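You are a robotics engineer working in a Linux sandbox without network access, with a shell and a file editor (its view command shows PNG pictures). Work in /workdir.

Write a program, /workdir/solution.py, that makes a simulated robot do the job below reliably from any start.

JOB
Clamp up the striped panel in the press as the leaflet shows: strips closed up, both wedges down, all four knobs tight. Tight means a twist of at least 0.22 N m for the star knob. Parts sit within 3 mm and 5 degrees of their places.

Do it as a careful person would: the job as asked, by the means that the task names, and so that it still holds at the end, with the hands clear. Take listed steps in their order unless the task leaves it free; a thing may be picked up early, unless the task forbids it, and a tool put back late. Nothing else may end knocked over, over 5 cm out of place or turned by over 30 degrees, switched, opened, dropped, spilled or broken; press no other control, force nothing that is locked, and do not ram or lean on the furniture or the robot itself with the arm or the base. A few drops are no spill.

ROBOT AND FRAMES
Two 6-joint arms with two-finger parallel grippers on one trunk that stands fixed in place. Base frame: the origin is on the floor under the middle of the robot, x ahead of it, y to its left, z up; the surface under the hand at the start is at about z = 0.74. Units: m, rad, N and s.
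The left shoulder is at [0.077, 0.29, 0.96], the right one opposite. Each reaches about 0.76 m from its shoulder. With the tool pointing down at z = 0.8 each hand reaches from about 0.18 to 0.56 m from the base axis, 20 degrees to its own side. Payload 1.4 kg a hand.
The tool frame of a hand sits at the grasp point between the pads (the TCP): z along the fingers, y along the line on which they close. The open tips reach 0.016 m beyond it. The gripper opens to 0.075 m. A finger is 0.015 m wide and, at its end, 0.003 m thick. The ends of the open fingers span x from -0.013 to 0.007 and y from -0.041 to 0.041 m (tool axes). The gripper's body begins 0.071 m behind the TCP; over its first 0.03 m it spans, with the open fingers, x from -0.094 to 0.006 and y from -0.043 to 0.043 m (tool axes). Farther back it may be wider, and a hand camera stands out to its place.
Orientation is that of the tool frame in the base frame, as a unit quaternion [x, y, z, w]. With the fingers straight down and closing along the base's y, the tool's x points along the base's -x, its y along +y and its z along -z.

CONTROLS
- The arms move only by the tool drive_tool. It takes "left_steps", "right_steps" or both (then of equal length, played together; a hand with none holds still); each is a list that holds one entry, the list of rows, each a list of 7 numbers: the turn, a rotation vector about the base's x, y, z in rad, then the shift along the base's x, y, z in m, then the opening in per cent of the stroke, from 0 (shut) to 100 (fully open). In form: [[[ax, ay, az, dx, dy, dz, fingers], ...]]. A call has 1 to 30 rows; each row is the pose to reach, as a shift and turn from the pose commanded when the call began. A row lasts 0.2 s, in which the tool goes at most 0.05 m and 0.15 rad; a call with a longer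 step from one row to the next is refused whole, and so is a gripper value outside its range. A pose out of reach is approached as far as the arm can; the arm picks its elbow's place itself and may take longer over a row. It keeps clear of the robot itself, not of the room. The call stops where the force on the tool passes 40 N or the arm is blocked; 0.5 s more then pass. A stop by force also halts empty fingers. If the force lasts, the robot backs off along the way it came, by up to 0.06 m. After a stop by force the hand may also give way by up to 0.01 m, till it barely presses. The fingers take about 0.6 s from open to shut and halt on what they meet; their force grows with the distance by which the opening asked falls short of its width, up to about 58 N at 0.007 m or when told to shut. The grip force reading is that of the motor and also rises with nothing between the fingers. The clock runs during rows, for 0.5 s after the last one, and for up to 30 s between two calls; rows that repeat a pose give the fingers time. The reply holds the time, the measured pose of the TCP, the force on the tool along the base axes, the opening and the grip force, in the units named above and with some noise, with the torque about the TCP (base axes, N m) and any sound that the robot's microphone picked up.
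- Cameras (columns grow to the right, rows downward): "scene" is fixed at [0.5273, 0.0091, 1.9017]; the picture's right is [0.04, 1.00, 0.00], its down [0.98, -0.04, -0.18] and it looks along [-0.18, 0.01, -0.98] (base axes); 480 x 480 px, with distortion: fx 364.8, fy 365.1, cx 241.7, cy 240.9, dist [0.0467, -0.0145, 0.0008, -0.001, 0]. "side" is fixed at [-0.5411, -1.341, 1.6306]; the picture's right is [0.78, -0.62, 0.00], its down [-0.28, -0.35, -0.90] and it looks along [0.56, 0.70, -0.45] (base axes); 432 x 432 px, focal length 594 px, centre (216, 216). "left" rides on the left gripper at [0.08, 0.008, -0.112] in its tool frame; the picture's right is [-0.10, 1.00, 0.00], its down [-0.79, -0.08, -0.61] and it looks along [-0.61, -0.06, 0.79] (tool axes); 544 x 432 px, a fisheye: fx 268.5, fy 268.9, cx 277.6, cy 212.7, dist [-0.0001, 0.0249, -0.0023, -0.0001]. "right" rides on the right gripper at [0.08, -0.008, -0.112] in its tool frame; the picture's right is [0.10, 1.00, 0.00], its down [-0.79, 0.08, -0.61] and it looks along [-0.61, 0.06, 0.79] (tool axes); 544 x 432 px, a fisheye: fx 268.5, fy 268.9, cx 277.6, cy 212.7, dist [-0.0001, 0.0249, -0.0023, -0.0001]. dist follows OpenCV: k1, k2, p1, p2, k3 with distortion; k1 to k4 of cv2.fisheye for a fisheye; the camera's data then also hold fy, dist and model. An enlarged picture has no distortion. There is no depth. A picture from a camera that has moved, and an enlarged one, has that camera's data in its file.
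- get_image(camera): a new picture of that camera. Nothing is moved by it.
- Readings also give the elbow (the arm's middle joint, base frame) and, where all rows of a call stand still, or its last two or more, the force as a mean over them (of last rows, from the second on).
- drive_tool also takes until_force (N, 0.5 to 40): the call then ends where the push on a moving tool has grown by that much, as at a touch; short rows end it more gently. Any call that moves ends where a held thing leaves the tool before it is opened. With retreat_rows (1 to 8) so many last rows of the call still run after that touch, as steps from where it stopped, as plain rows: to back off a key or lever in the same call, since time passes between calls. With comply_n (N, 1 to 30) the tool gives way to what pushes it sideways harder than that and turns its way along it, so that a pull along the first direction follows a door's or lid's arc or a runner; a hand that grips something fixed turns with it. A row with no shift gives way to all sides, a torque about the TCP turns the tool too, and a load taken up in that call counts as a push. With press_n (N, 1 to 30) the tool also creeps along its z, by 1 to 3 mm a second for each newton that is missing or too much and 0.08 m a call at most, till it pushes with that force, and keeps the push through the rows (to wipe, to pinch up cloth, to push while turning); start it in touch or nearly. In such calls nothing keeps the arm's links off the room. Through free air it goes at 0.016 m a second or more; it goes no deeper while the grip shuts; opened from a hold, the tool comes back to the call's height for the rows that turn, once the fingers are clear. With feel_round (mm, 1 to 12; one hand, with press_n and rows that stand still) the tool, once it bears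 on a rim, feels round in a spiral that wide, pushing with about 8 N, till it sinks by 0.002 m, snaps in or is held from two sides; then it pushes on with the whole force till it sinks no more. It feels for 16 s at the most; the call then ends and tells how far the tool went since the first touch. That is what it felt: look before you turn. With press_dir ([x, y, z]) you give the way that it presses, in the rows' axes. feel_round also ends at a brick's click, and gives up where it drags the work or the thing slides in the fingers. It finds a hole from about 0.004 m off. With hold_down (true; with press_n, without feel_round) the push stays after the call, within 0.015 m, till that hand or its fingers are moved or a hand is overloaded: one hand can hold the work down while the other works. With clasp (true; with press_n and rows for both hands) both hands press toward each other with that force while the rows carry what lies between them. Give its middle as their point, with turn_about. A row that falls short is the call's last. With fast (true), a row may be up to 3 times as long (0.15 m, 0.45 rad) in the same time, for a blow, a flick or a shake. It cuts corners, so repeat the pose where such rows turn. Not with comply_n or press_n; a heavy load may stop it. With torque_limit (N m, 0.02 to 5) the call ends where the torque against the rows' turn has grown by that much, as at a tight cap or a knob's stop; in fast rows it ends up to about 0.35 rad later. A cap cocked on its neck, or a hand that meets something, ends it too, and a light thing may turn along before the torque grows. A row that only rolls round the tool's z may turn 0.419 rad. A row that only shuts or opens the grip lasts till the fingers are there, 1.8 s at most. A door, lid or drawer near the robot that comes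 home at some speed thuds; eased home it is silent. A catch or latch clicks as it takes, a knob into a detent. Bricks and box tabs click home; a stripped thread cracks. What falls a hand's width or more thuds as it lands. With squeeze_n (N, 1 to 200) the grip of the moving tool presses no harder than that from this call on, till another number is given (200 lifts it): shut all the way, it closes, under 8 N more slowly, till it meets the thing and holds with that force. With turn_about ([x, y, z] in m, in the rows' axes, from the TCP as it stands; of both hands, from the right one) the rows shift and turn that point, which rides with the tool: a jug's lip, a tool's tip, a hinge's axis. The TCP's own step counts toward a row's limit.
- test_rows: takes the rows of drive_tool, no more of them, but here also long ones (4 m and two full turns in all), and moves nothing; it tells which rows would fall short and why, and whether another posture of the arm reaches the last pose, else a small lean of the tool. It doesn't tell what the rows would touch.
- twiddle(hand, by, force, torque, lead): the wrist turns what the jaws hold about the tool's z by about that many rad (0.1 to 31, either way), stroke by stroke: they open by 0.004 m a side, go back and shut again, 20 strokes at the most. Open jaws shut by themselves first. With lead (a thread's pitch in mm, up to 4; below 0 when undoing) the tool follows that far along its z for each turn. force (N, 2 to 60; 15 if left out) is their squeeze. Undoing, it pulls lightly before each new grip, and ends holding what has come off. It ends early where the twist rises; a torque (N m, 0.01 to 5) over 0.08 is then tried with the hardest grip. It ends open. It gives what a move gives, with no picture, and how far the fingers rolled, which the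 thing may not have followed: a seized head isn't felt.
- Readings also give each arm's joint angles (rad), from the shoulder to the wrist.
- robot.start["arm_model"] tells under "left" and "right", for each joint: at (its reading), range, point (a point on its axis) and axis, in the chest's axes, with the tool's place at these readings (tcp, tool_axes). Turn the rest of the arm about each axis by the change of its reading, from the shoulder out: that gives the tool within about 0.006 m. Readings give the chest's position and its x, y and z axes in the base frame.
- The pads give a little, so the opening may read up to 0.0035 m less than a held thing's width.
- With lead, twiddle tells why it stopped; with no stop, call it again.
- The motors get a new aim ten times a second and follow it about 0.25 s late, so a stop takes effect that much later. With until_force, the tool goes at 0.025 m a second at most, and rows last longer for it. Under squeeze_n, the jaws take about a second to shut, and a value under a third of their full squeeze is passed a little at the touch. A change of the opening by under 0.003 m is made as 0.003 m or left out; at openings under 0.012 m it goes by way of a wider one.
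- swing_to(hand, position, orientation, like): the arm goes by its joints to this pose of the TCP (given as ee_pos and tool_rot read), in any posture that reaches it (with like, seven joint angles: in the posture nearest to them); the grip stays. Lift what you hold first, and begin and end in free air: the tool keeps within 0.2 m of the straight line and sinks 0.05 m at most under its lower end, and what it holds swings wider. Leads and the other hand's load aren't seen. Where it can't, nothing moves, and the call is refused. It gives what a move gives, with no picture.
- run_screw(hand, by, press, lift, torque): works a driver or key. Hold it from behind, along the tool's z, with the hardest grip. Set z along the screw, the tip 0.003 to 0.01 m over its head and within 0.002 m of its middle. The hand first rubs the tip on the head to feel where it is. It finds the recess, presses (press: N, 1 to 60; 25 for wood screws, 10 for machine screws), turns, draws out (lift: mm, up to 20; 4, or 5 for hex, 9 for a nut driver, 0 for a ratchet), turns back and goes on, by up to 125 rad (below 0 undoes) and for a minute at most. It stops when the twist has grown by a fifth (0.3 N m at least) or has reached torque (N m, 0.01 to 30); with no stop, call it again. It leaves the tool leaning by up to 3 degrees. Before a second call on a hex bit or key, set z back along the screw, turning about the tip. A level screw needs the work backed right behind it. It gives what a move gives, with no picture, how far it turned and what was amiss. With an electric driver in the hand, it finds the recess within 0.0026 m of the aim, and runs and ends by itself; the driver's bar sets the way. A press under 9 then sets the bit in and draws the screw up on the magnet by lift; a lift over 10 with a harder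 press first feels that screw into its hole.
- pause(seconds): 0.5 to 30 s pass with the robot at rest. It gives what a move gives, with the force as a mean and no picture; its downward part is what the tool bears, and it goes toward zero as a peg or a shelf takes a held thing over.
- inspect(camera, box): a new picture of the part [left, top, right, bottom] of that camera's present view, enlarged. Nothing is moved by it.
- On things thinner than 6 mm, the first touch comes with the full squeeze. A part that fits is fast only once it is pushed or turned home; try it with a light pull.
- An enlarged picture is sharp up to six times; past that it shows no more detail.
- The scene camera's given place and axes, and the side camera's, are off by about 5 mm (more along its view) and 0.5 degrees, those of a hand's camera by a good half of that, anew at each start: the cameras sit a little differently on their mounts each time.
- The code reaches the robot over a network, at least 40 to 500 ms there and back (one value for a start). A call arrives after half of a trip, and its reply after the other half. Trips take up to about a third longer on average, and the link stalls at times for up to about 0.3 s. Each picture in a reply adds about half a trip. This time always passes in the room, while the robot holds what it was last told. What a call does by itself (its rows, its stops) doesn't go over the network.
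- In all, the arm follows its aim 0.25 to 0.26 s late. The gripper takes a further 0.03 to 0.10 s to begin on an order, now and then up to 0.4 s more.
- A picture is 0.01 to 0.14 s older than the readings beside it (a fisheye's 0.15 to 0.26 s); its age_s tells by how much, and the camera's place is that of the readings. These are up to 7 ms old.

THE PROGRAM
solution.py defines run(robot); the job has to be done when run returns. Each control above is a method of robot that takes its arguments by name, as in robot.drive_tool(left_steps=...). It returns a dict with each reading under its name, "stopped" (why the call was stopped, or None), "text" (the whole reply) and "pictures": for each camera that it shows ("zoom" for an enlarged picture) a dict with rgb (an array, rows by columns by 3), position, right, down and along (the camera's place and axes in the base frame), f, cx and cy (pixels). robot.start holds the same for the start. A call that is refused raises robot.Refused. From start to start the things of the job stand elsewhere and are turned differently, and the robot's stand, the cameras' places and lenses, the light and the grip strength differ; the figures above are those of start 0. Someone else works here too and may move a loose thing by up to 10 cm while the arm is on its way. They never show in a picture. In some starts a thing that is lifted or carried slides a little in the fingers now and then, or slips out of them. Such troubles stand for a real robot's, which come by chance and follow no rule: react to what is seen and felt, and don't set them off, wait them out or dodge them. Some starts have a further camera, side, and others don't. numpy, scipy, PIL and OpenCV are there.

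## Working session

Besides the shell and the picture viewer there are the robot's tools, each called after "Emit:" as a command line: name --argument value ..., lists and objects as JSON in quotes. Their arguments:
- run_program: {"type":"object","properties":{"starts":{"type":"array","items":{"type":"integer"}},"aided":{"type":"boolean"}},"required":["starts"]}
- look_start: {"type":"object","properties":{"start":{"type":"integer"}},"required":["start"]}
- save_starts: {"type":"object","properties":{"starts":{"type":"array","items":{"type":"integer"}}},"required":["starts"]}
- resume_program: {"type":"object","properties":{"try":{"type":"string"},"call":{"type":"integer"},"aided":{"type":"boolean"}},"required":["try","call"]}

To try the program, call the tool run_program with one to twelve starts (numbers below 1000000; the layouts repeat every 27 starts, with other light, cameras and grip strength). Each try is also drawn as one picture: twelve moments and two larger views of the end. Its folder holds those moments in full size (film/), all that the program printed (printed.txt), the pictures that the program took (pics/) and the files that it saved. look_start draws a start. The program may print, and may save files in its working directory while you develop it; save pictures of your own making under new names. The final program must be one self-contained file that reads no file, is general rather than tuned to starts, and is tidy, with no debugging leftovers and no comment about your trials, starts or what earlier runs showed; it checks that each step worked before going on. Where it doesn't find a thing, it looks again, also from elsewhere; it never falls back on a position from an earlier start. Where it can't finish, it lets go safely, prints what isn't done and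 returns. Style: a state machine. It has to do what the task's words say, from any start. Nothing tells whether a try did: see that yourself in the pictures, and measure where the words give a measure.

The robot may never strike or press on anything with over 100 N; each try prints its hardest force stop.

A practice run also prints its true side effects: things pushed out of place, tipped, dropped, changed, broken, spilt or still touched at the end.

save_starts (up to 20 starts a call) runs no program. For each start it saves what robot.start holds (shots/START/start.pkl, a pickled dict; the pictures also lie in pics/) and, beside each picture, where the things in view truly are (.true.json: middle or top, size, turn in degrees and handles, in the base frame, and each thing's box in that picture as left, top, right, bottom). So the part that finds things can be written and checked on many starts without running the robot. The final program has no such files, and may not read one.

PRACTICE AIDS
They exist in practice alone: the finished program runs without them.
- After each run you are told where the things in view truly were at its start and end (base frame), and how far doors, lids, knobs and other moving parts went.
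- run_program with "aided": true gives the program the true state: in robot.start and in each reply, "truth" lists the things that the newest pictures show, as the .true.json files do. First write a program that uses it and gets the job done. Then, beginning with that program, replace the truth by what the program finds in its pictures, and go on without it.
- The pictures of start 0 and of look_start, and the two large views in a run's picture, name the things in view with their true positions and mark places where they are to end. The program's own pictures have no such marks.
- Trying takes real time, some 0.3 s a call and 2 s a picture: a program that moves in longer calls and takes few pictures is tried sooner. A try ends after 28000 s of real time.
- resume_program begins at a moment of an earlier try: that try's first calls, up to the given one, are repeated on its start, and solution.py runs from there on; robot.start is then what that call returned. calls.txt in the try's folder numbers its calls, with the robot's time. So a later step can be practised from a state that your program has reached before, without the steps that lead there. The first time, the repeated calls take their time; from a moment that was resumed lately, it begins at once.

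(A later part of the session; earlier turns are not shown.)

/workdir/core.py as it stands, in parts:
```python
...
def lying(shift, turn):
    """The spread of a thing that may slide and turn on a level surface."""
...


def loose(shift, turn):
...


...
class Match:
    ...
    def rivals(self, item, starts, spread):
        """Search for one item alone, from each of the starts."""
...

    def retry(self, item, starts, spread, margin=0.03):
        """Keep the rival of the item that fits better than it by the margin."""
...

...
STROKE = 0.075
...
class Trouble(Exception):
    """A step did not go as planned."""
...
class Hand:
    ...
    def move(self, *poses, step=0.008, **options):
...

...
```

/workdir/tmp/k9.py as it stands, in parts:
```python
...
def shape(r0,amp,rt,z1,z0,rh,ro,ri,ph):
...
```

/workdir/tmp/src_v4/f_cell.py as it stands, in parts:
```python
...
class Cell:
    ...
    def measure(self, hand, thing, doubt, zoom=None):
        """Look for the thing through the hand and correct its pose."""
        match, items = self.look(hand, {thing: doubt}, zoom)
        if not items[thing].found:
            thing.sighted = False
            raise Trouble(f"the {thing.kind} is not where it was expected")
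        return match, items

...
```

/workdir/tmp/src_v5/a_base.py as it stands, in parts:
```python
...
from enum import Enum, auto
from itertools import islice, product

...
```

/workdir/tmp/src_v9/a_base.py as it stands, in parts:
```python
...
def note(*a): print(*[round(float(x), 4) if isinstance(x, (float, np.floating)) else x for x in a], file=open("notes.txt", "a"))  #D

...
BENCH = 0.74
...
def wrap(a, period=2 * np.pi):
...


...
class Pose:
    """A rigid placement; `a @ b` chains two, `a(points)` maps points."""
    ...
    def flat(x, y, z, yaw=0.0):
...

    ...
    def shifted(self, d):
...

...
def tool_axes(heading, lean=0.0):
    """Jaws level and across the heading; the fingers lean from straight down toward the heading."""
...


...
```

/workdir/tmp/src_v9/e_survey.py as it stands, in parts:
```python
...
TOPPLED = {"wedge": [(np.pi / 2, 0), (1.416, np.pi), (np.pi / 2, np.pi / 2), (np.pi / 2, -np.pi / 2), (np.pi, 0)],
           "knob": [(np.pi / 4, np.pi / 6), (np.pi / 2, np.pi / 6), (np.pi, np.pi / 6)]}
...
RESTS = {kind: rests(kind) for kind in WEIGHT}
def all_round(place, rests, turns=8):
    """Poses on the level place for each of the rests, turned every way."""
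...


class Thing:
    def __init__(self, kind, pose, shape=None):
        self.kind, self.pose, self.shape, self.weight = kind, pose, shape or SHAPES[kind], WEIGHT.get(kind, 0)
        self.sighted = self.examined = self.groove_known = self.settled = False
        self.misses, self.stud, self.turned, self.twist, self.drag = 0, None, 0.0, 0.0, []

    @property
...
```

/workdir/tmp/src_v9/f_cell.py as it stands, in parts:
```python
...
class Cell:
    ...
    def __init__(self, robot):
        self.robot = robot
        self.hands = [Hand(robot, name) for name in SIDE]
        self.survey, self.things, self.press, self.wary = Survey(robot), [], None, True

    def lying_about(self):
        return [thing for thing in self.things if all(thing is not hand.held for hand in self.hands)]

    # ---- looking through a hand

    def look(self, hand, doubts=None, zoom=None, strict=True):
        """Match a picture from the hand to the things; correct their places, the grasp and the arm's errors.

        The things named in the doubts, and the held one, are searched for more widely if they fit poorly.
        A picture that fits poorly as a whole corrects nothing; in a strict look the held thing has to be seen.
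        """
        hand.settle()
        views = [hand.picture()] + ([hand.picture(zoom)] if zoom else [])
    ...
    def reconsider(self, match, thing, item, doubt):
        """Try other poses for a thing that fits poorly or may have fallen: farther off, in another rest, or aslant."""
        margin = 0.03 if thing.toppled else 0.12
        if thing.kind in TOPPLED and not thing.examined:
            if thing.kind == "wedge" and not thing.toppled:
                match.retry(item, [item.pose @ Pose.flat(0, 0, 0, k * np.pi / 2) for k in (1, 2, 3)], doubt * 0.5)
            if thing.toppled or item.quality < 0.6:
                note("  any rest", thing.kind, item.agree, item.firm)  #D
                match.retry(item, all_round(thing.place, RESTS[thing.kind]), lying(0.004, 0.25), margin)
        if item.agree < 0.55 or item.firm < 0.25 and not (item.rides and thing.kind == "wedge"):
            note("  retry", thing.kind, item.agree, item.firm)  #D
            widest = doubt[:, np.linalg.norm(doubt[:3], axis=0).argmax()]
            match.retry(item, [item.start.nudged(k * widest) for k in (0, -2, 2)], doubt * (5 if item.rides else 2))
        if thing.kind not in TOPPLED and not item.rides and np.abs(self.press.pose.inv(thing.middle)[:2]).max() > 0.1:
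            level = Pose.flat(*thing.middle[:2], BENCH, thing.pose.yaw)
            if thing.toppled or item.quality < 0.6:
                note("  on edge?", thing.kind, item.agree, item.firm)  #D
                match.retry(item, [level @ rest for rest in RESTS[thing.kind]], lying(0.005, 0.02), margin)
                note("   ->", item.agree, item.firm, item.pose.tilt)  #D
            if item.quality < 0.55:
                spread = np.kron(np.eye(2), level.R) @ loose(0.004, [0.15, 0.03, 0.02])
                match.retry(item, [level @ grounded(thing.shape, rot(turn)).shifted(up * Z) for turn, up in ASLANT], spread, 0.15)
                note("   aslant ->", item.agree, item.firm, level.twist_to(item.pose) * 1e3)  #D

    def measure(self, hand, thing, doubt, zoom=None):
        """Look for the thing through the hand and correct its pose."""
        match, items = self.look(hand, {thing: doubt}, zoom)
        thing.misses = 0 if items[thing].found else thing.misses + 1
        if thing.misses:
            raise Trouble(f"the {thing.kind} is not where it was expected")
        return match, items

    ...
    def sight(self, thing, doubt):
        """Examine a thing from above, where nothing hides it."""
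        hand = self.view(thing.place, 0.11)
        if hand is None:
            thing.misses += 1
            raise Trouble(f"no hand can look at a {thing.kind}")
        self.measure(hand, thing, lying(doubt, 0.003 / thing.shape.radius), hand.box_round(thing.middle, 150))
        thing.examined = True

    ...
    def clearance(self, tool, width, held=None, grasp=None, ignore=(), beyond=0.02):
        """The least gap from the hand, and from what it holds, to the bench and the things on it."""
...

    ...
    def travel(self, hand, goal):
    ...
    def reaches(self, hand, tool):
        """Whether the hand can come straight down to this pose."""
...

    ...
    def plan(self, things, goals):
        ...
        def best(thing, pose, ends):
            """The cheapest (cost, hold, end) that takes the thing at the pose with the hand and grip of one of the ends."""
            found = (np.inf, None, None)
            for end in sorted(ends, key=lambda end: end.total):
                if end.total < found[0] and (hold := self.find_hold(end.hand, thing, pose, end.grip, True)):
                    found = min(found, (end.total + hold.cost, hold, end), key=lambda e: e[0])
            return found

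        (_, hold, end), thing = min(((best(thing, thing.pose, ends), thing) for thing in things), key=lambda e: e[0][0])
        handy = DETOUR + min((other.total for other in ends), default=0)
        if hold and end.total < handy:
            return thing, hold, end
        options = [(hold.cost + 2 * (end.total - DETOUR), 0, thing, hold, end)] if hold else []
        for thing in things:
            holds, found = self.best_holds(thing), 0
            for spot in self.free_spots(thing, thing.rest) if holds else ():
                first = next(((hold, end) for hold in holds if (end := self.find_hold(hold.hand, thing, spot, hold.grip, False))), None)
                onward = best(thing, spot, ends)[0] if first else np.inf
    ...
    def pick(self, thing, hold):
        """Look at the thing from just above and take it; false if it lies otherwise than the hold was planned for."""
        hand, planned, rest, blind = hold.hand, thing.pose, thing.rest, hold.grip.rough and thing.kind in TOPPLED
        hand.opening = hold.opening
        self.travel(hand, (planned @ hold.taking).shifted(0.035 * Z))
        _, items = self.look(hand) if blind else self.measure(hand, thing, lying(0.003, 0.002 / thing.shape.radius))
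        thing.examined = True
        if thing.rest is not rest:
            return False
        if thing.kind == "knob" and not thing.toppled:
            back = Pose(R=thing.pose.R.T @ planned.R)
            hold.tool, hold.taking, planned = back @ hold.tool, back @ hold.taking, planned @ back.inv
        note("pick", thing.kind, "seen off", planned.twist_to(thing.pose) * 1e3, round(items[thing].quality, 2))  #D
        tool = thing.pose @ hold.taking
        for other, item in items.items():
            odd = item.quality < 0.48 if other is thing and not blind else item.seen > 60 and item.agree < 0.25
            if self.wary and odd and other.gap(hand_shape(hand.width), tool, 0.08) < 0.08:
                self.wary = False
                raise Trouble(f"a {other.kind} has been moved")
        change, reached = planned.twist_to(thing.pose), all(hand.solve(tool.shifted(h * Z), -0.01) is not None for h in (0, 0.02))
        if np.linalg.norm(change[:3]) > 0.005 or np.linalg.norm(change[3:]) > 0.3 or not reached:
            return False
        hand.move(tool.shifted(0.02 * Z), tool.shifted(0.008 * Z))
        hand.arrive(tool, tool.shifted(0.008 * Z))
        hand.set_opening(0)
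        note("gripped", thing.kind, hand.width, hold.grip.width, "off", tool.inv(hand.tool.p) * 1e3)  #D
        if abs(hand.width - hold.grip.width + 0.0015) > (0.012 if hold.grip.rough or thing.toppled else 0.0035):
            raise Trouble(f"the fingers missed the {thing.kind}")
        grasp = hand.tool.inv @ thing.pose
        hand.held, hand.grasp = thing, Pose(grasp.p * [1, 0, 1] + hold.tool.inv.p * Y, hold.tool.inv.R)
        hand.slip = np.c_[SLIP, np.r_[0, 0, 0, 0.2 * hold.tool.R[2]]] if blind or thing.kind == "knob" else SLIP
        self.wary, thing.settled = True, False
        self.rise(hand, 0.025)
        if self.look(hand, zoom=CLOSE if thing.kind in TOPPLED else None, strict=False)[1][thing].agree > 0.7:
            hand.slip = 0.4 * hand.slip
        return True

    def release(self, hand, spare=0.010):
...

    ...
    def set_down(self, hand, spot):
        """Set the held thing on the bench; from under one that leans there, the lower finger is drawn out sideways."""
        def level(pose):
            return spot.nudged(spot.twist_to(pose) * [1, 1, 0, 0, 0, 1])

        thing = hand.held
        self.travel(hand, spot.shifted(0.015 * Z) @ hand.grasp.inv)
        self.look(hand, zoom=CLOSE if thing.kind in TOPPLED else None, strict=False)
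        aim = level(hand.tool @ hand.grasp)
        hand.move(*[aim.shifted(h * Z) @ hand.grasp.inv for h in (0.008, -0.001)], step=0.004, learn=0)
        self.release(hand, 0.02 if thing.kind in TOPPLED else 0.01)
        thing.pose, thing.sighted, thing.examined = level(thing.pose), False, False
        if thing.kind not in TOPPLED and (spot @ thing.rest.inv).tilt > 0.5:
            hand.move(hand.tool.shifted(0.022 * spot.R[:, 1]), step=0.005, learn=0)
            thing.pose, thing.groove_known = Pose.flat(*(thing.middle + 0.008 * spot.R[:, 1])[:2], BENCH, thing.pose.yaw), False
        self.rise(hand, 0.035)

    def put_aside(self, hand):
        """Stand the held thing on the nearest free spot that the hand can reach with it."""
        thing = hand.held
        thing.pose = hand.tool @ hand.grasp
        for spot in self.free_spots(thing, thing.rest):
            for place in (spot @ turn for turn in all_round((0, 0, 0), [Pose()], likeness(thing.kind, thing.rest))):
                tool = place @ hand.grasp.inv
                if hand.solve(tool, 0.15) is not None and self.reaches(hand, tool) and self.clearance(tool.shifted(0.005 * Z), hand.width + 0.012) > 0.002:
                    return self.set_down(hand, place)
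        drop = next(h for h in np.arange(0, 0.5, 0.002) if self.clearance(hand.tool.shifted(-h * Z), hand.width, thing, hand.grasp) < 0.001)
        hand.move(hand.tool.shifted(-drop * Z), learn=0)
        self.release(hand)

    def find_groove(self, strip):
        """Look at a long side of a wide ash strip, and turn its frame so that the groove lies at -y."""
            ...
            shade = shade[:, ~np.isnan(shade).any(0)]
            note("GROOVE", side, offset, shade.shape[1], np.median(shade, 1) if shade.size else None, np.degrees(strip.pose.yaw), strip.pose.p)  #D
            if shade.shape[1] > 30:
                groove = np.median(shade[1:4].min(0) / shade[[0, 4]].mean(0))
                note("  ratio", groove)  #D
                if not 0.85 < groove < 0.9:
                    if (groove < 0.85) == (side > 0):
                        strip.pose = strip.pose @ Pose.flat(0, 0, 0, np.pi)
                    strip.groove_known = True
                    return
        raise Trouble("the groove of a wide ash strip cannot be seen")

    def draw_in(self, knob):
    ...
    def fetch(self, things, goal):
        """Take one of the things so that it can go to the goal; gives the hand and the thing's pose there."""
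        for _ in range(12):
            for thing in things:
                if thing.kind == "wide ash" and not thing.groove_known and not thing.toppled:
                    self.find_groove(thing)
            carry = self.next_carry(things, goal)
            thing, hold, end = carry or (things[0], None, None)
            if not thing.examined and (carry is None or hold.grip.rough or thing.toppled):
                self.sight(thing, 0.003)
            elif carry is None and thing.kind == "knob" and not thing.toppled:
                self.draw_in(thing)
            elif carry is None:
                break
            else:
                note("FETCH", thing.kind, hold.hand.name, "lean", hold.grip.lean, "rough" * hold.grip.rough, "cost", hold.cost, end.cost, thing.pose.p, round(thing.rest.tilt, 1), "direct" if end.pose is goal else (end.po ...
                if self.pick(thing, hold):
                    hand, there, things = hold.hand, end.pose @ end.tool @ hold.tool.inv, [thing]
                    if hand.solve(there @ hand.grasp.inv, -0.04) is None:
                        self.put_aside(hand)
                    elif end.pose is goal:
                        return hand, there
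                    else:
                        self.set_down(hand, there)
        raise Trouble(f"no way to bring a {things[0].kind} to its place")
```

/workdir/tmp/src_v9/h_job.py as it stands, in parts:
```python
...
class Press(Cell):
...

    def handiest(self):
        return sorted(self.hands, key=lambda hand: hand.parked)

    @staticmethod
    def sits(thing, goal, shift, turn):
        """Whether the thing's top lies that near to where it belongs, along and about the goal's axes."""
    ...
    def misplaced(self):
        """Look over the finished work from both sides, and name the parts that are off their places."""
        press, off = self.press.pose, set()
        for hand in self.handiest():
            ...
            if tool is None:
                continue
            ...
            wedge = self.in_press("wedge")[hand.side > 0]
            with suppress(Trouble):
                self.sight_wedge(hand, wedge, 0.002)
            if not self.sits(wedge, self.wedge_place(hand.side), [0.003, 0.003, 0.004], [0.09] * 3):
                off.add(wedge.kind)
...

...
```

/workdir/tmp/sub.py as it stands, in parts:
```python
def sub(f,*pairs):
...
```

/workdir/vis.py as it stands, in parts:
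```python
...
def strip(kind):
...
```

```bash
cd /workdir/tmp; cp -r ../src src_v10; python - <<'E'
from sub import sub
sub('e_survey.py',
("""        self.sighted = self.examined = self.groove_known = self.settled = False
        self.misses, self.stud, self.turned, self.twist, self.drag = 0, None, 0.0, 0.0, []
""","""        self.sighted = self.examined = self.settled = False
        self.turn_known, self.misses, self.taken_from = kind not in ("wide ash", "wedge"), 0, None
        self.stud, self.turned, self.twist, self.drag = None, 0.0, 0.0, []
"""))
sub('h_job.py',
("""    def handiest(self):
        return sorted(self.hands, key=lambda hand: hand.parked)

""",""))
sub('f_cell.py',
("""    # ---- looking through a hand
""","""    def handiest(self):
        return sorted(self.hands, key=lambda hand: hand.parked)

    # ---- looking through a hand
"""),
("""        if thing.kind in TOPPLED and not thing.examined:
            if thing.kind == "wedge" and not thing.toppled:
                match.retry(item, [item.pose @ Pose.flat(0, 0, 0, k * np.pi / 2) for k in (1, 2, 3)], doubt * 0.5)
            if thing.toppled or item.quality < 0.6:
                note("  any rest", thing.kind, item.agree, item.firm)  #D
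                match.retry(item, all_round(thing.place, RESTS[thing.kind]), lying(0.004, 0.25), margin)
""","""        if thing.kind in TOPPLED and not thing.examined and (thing.toppled or item.quality < 0.6):
            note("  any rest", thing.kind, item.agree, item.firm)  #D
            match.retry(item, all_round(thing.place, RESTS[thing.kind]), lying(0.004, 0.25), margin)
"""),
("""        thing.misses = 0 if items[thing].found else thing.misses + 1
        if thing.misses:
            raise""","""        if not items[thing].found:
            thing.misses += 1
            raise"""),
("""        (_, hold, end), thing = min(((best(thing, thing.pose, ends), thing) for thing in things), key=lambda e: e[0][0])
""","""        direct = [(best(thing, thing.pose, ends if thing.turn_known or thing.toppled else []), thing) for thing in things]
        (_, hold, end), thing = min(direct, key=lambda e: e[0][0])
"""),
("""        _, items = self.look(hand) if blind else self.measure(hand, thing, lying(0.003, 0.002 / thing.shape.radius))
""","""        turn = 0.002 / thing.shape.radius
        doubt = loose([0.003, 0.003, 0.005], turn) if thing.off_bench else lying(0.003, turn)
        _, items = self.look(hand) if blind else self.measure(hand, thing, doubt)
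"""),
("""        if np.linalg.norm(change[:3]) > 0.005 or np.linalg.norm(change[3:]) > 0.3 or not reached:
            return False
""","""        leeway = 0.014 if self.clearance(tool, hold.opening, ignore=[thing]) > 0.003 else 0.005
        if np.linalg.norm(change[:3]) > leeway or np.linalg.norm(change[3:]) > 0.3 or not reached:
            return False
"""),
("""            raise Trouble(f"the fingers missed the {thing.kind}")
""","""            thing.misses += 1
            raise Trouble(f"the fingers missed the {thing.kind}")
"""),
("""        self.wary, thing.settled = True, False
""","""        self.wary, thing.settled, thing.misses, thing.taken_from = True, False, 0, thing.pose
"""),
("""        thing.pose, thing.sighted, thing.examined = level(thing.pose), False, False
""","""        thing.pose, thing.sighted, thing.examined = level(thing.pose), False, False
        thing.turn_known &= thing.kind != "wedge"
"""),
("""            thing.pose, thing.groove_known = Pose.flat(*(thing.middle + 0.008 * spot.R[:, 1])[:2], BENCH, thing.pose.yaw), False
""","""            thing.pose = Pose.flat(*(thing.middle + 0.008 * spot.R[:, 1])[:2], BENCH, thing.pose.yaw)
            thing.turn_known = thing.kind != "wide ash"
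"""),
("""        \"\"\"Stand the held thing on the nearest free spot that the hand can reach with it.\"\"\"
""","""        \"\"\"Stand the held thing on the nearest free spot that the hand can reach with it, or else where it was taken from.\"\"\"
"""),
("""        drop = next(h for h""","""        with suppress(Trouble):
            return self.set_down(hand, thing.taken_from)
        drop = next(h for h"""),
("""                    strip.groove_known = True
                    return
        raise Trouble("the groove of a wide ash strip cannot be seen")
""","""                    strip.turn_known = True
                    return
        raise Trouble("the groove of a wide ash strip cannot be seen")

    def find_slope(self, wedge):
        \"\"\"Look at a wedge across its corners, up to three times, until one of its four turns fits clearly best.\"\"\"
        def stand(heading):
            stands = ((hand, Pose(wedge.middle, tool_axes(heading, lean)) @ Pose((-0.024, 0, -0.07)))
                      for lean in (0.45, 0.6, 0.3, 0.72, 0.84) for hand in self.handiest())
            return next(((hand, tool) for hand, tool in stands if self.reaches(hand, tool) and self.clearance(tool, STROKE) > 0.012), None)

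        headings = [wedge.pose.yaw + (k + 0.5) * np.pi / 2 + aside for aside in (0, 0.35, -0.35) for k in range(4)]
        for hand, tool in islice(filter(None, map(stand, headings)), 3):
            hand.opening = STROKE
            self.travel(hand, tool)
            match, items = self.measure(hand, wedge, lying(0.003, 0.1))
            if wedge.toppled:
                return
            turns = [wedge.pose @ Pose.flat(0, 0, 0, k * np.pi / 2) for k in range(4)]
            *_, second, best = sorted(match.rivals(items[wedge], turns, lying(0.003, 0.1)), key=lambda rival: rival.quality)
            note("SLOPE", hand.name, round(best.quality, 2), round(second.quality, 2), round(best.seen), "turned by", round(np.degrees(wrap(best.pose.yaw - wedge.pose.yaw))), best.pose.p)  #D
            if best.quality > max(second.quality + 0.15, 0.55):
                wedge.pose, wedge.turn_known, wedge.examined = best.pose, True, True
                return
"""),
("""                if thing.kind == "wide ash" and not thing.groove_known and not thing.toppled:
                    self.find_groove(thing)
""","""                if not thing.turn_known and not thing.toppled:
                    (self.find_slope if thing.kind == "wedge" else self.find_groove)(thing)
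"""))
E
cd ..; sed -n 1,20p src/a_base.py; sed -n 212,241p src/f_cell.py; grep -n "groove_known" src/*.py dev.py
```

```text
from contextlib import suppress
from enum import Enum, auto
from itertools import product

import cv2
import numpy as np
from scipy.spatial import ConvexHull
from scipy.spatial.transform import Rotation

cv2.setNumThreads(1)
np.set_printoptions(precision=2, suppress=True, linewidth=220)  #D
def note(*a): print(*[round(float(x), 4) if isinstance(x, (float, np.floating)) else x for x in a], file=open("notes.txt", "a"))  #D

# ---------------------------------------------------------------- geometry

X, Y, Z = np.eye(3)
BENCH = 0.74


def rot(v):
            match, items = self.look(hand)
            rivals, known = [], [thing for thing in self.things if thing.kind != "stranger"]
            covers = [items[thing] for thing in known if thing in items] + match.items[-1:]
            for level in (0, RUNNER_TOP, PANEL_TOP):
                points = place + grid(0.13, 0.1, 0.003) + level * Z
                inside, borne = (np.any([thing.holds(points + h * Z) for thing in known], 0) for h in (0.005, -0.005))
                shifts = points[~inside & (borne | (level == 0))] - place
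                for rest in RESTS[kind] if len(shifts) else ():
                    pose = sweep(match.views[0], match.camera, shape, all_round(place, [rest], int(1000 * shape.radius)), shifts)
                    for slide in [0] if kind in TOPPLED else np.arange(-4, 5) * 0.01:
                        rivals.append(Item(shape, pose @ Pose(slide * X), lying(0.003, 0.003 / shape.radius)))
                        others = [Item(item.shape, item.frame @ item.local, measured=False) for item in covers]
                        Match(match.views, match.camera, FIXED, [rivals[-1]] + others).search(2, 480)
                        rivals[-1].quality > 0.5 and note("  search", level, round(rest.tilt, 1), rivals[-1].pose.p * 1e3, rivals[-1].seen, rivals[-1].agree, rivals[-1].firm)  #D
            rivals = [item for item in rivals if all(thing.gap(shape, item.pose, 0.01) > 0.003 for thing in known if thing.kind == "leaflet")]
            best = max(rivals, key=lambda item: item.quality * min(item.seen / 40, 1), default=None)
            if best and best.seen > 25 and best.agree > 0.7 and best.quality > 0.55 and self.confirm(Thing(kind, best.pose)):
                return
        raise Trouble(f"a {kind} is not to be found")

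    def confirm(self, thing):
        """Count the thing among the known ones, in place of any stranger there, if a second look shows it too."""
        before = self.things
        self.things = [other for other in before if other.kind != "stranger" or not other.holds(thing.pose(thing.shape.skin)).any()] + [thing]
        try:
            self.sight(thing, 0.003)
        except Trouble:
            self.things = before
        return thing in self.things
```

```bash
cd /workdir/tmp; python - <<'E'
from sub import sub
sub('a_base.py',("from itertools import product","from itertools import islice, product"))
sub('f_cell.py',
("""        with suppress(Trouble):
            return self.set_down(hand, thing.taken_from)
        drop = next(h for h in np.arange(0, 0.5, 0.002) if self.clearance(hand.tool.shifted(-h * Z), hand.width, thing, hand.grasp) < 0.001)
        hand.move(hand.tool.shifted(-drop * Z), learn=0)
        self.release(hand)
""","""        with suppress(Trouble):
            self.set_down(hand, thing.taken_from)
        if hand.held:
            drop = next(h for h in np.arange(0, 0.5, 0.002) if self.clearance(hand.tool.shifted(-h * Z), hand.width, thing, hand.grasp) < 0.001)
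            hand.move(hand.tool.shifted(-drop * Z), learn=0)
            self.release(hand)
"""))
E
cd ..; ./freeze.sh; cat tmp/halt.txt; ls tmp/resume.txt; python -c "import sys; sys.path.insert(0,'frozen'); import core; print('ok')"
```

```text
ok
ls: cannot access 'tmp/resume.txt': No such file or directory
```

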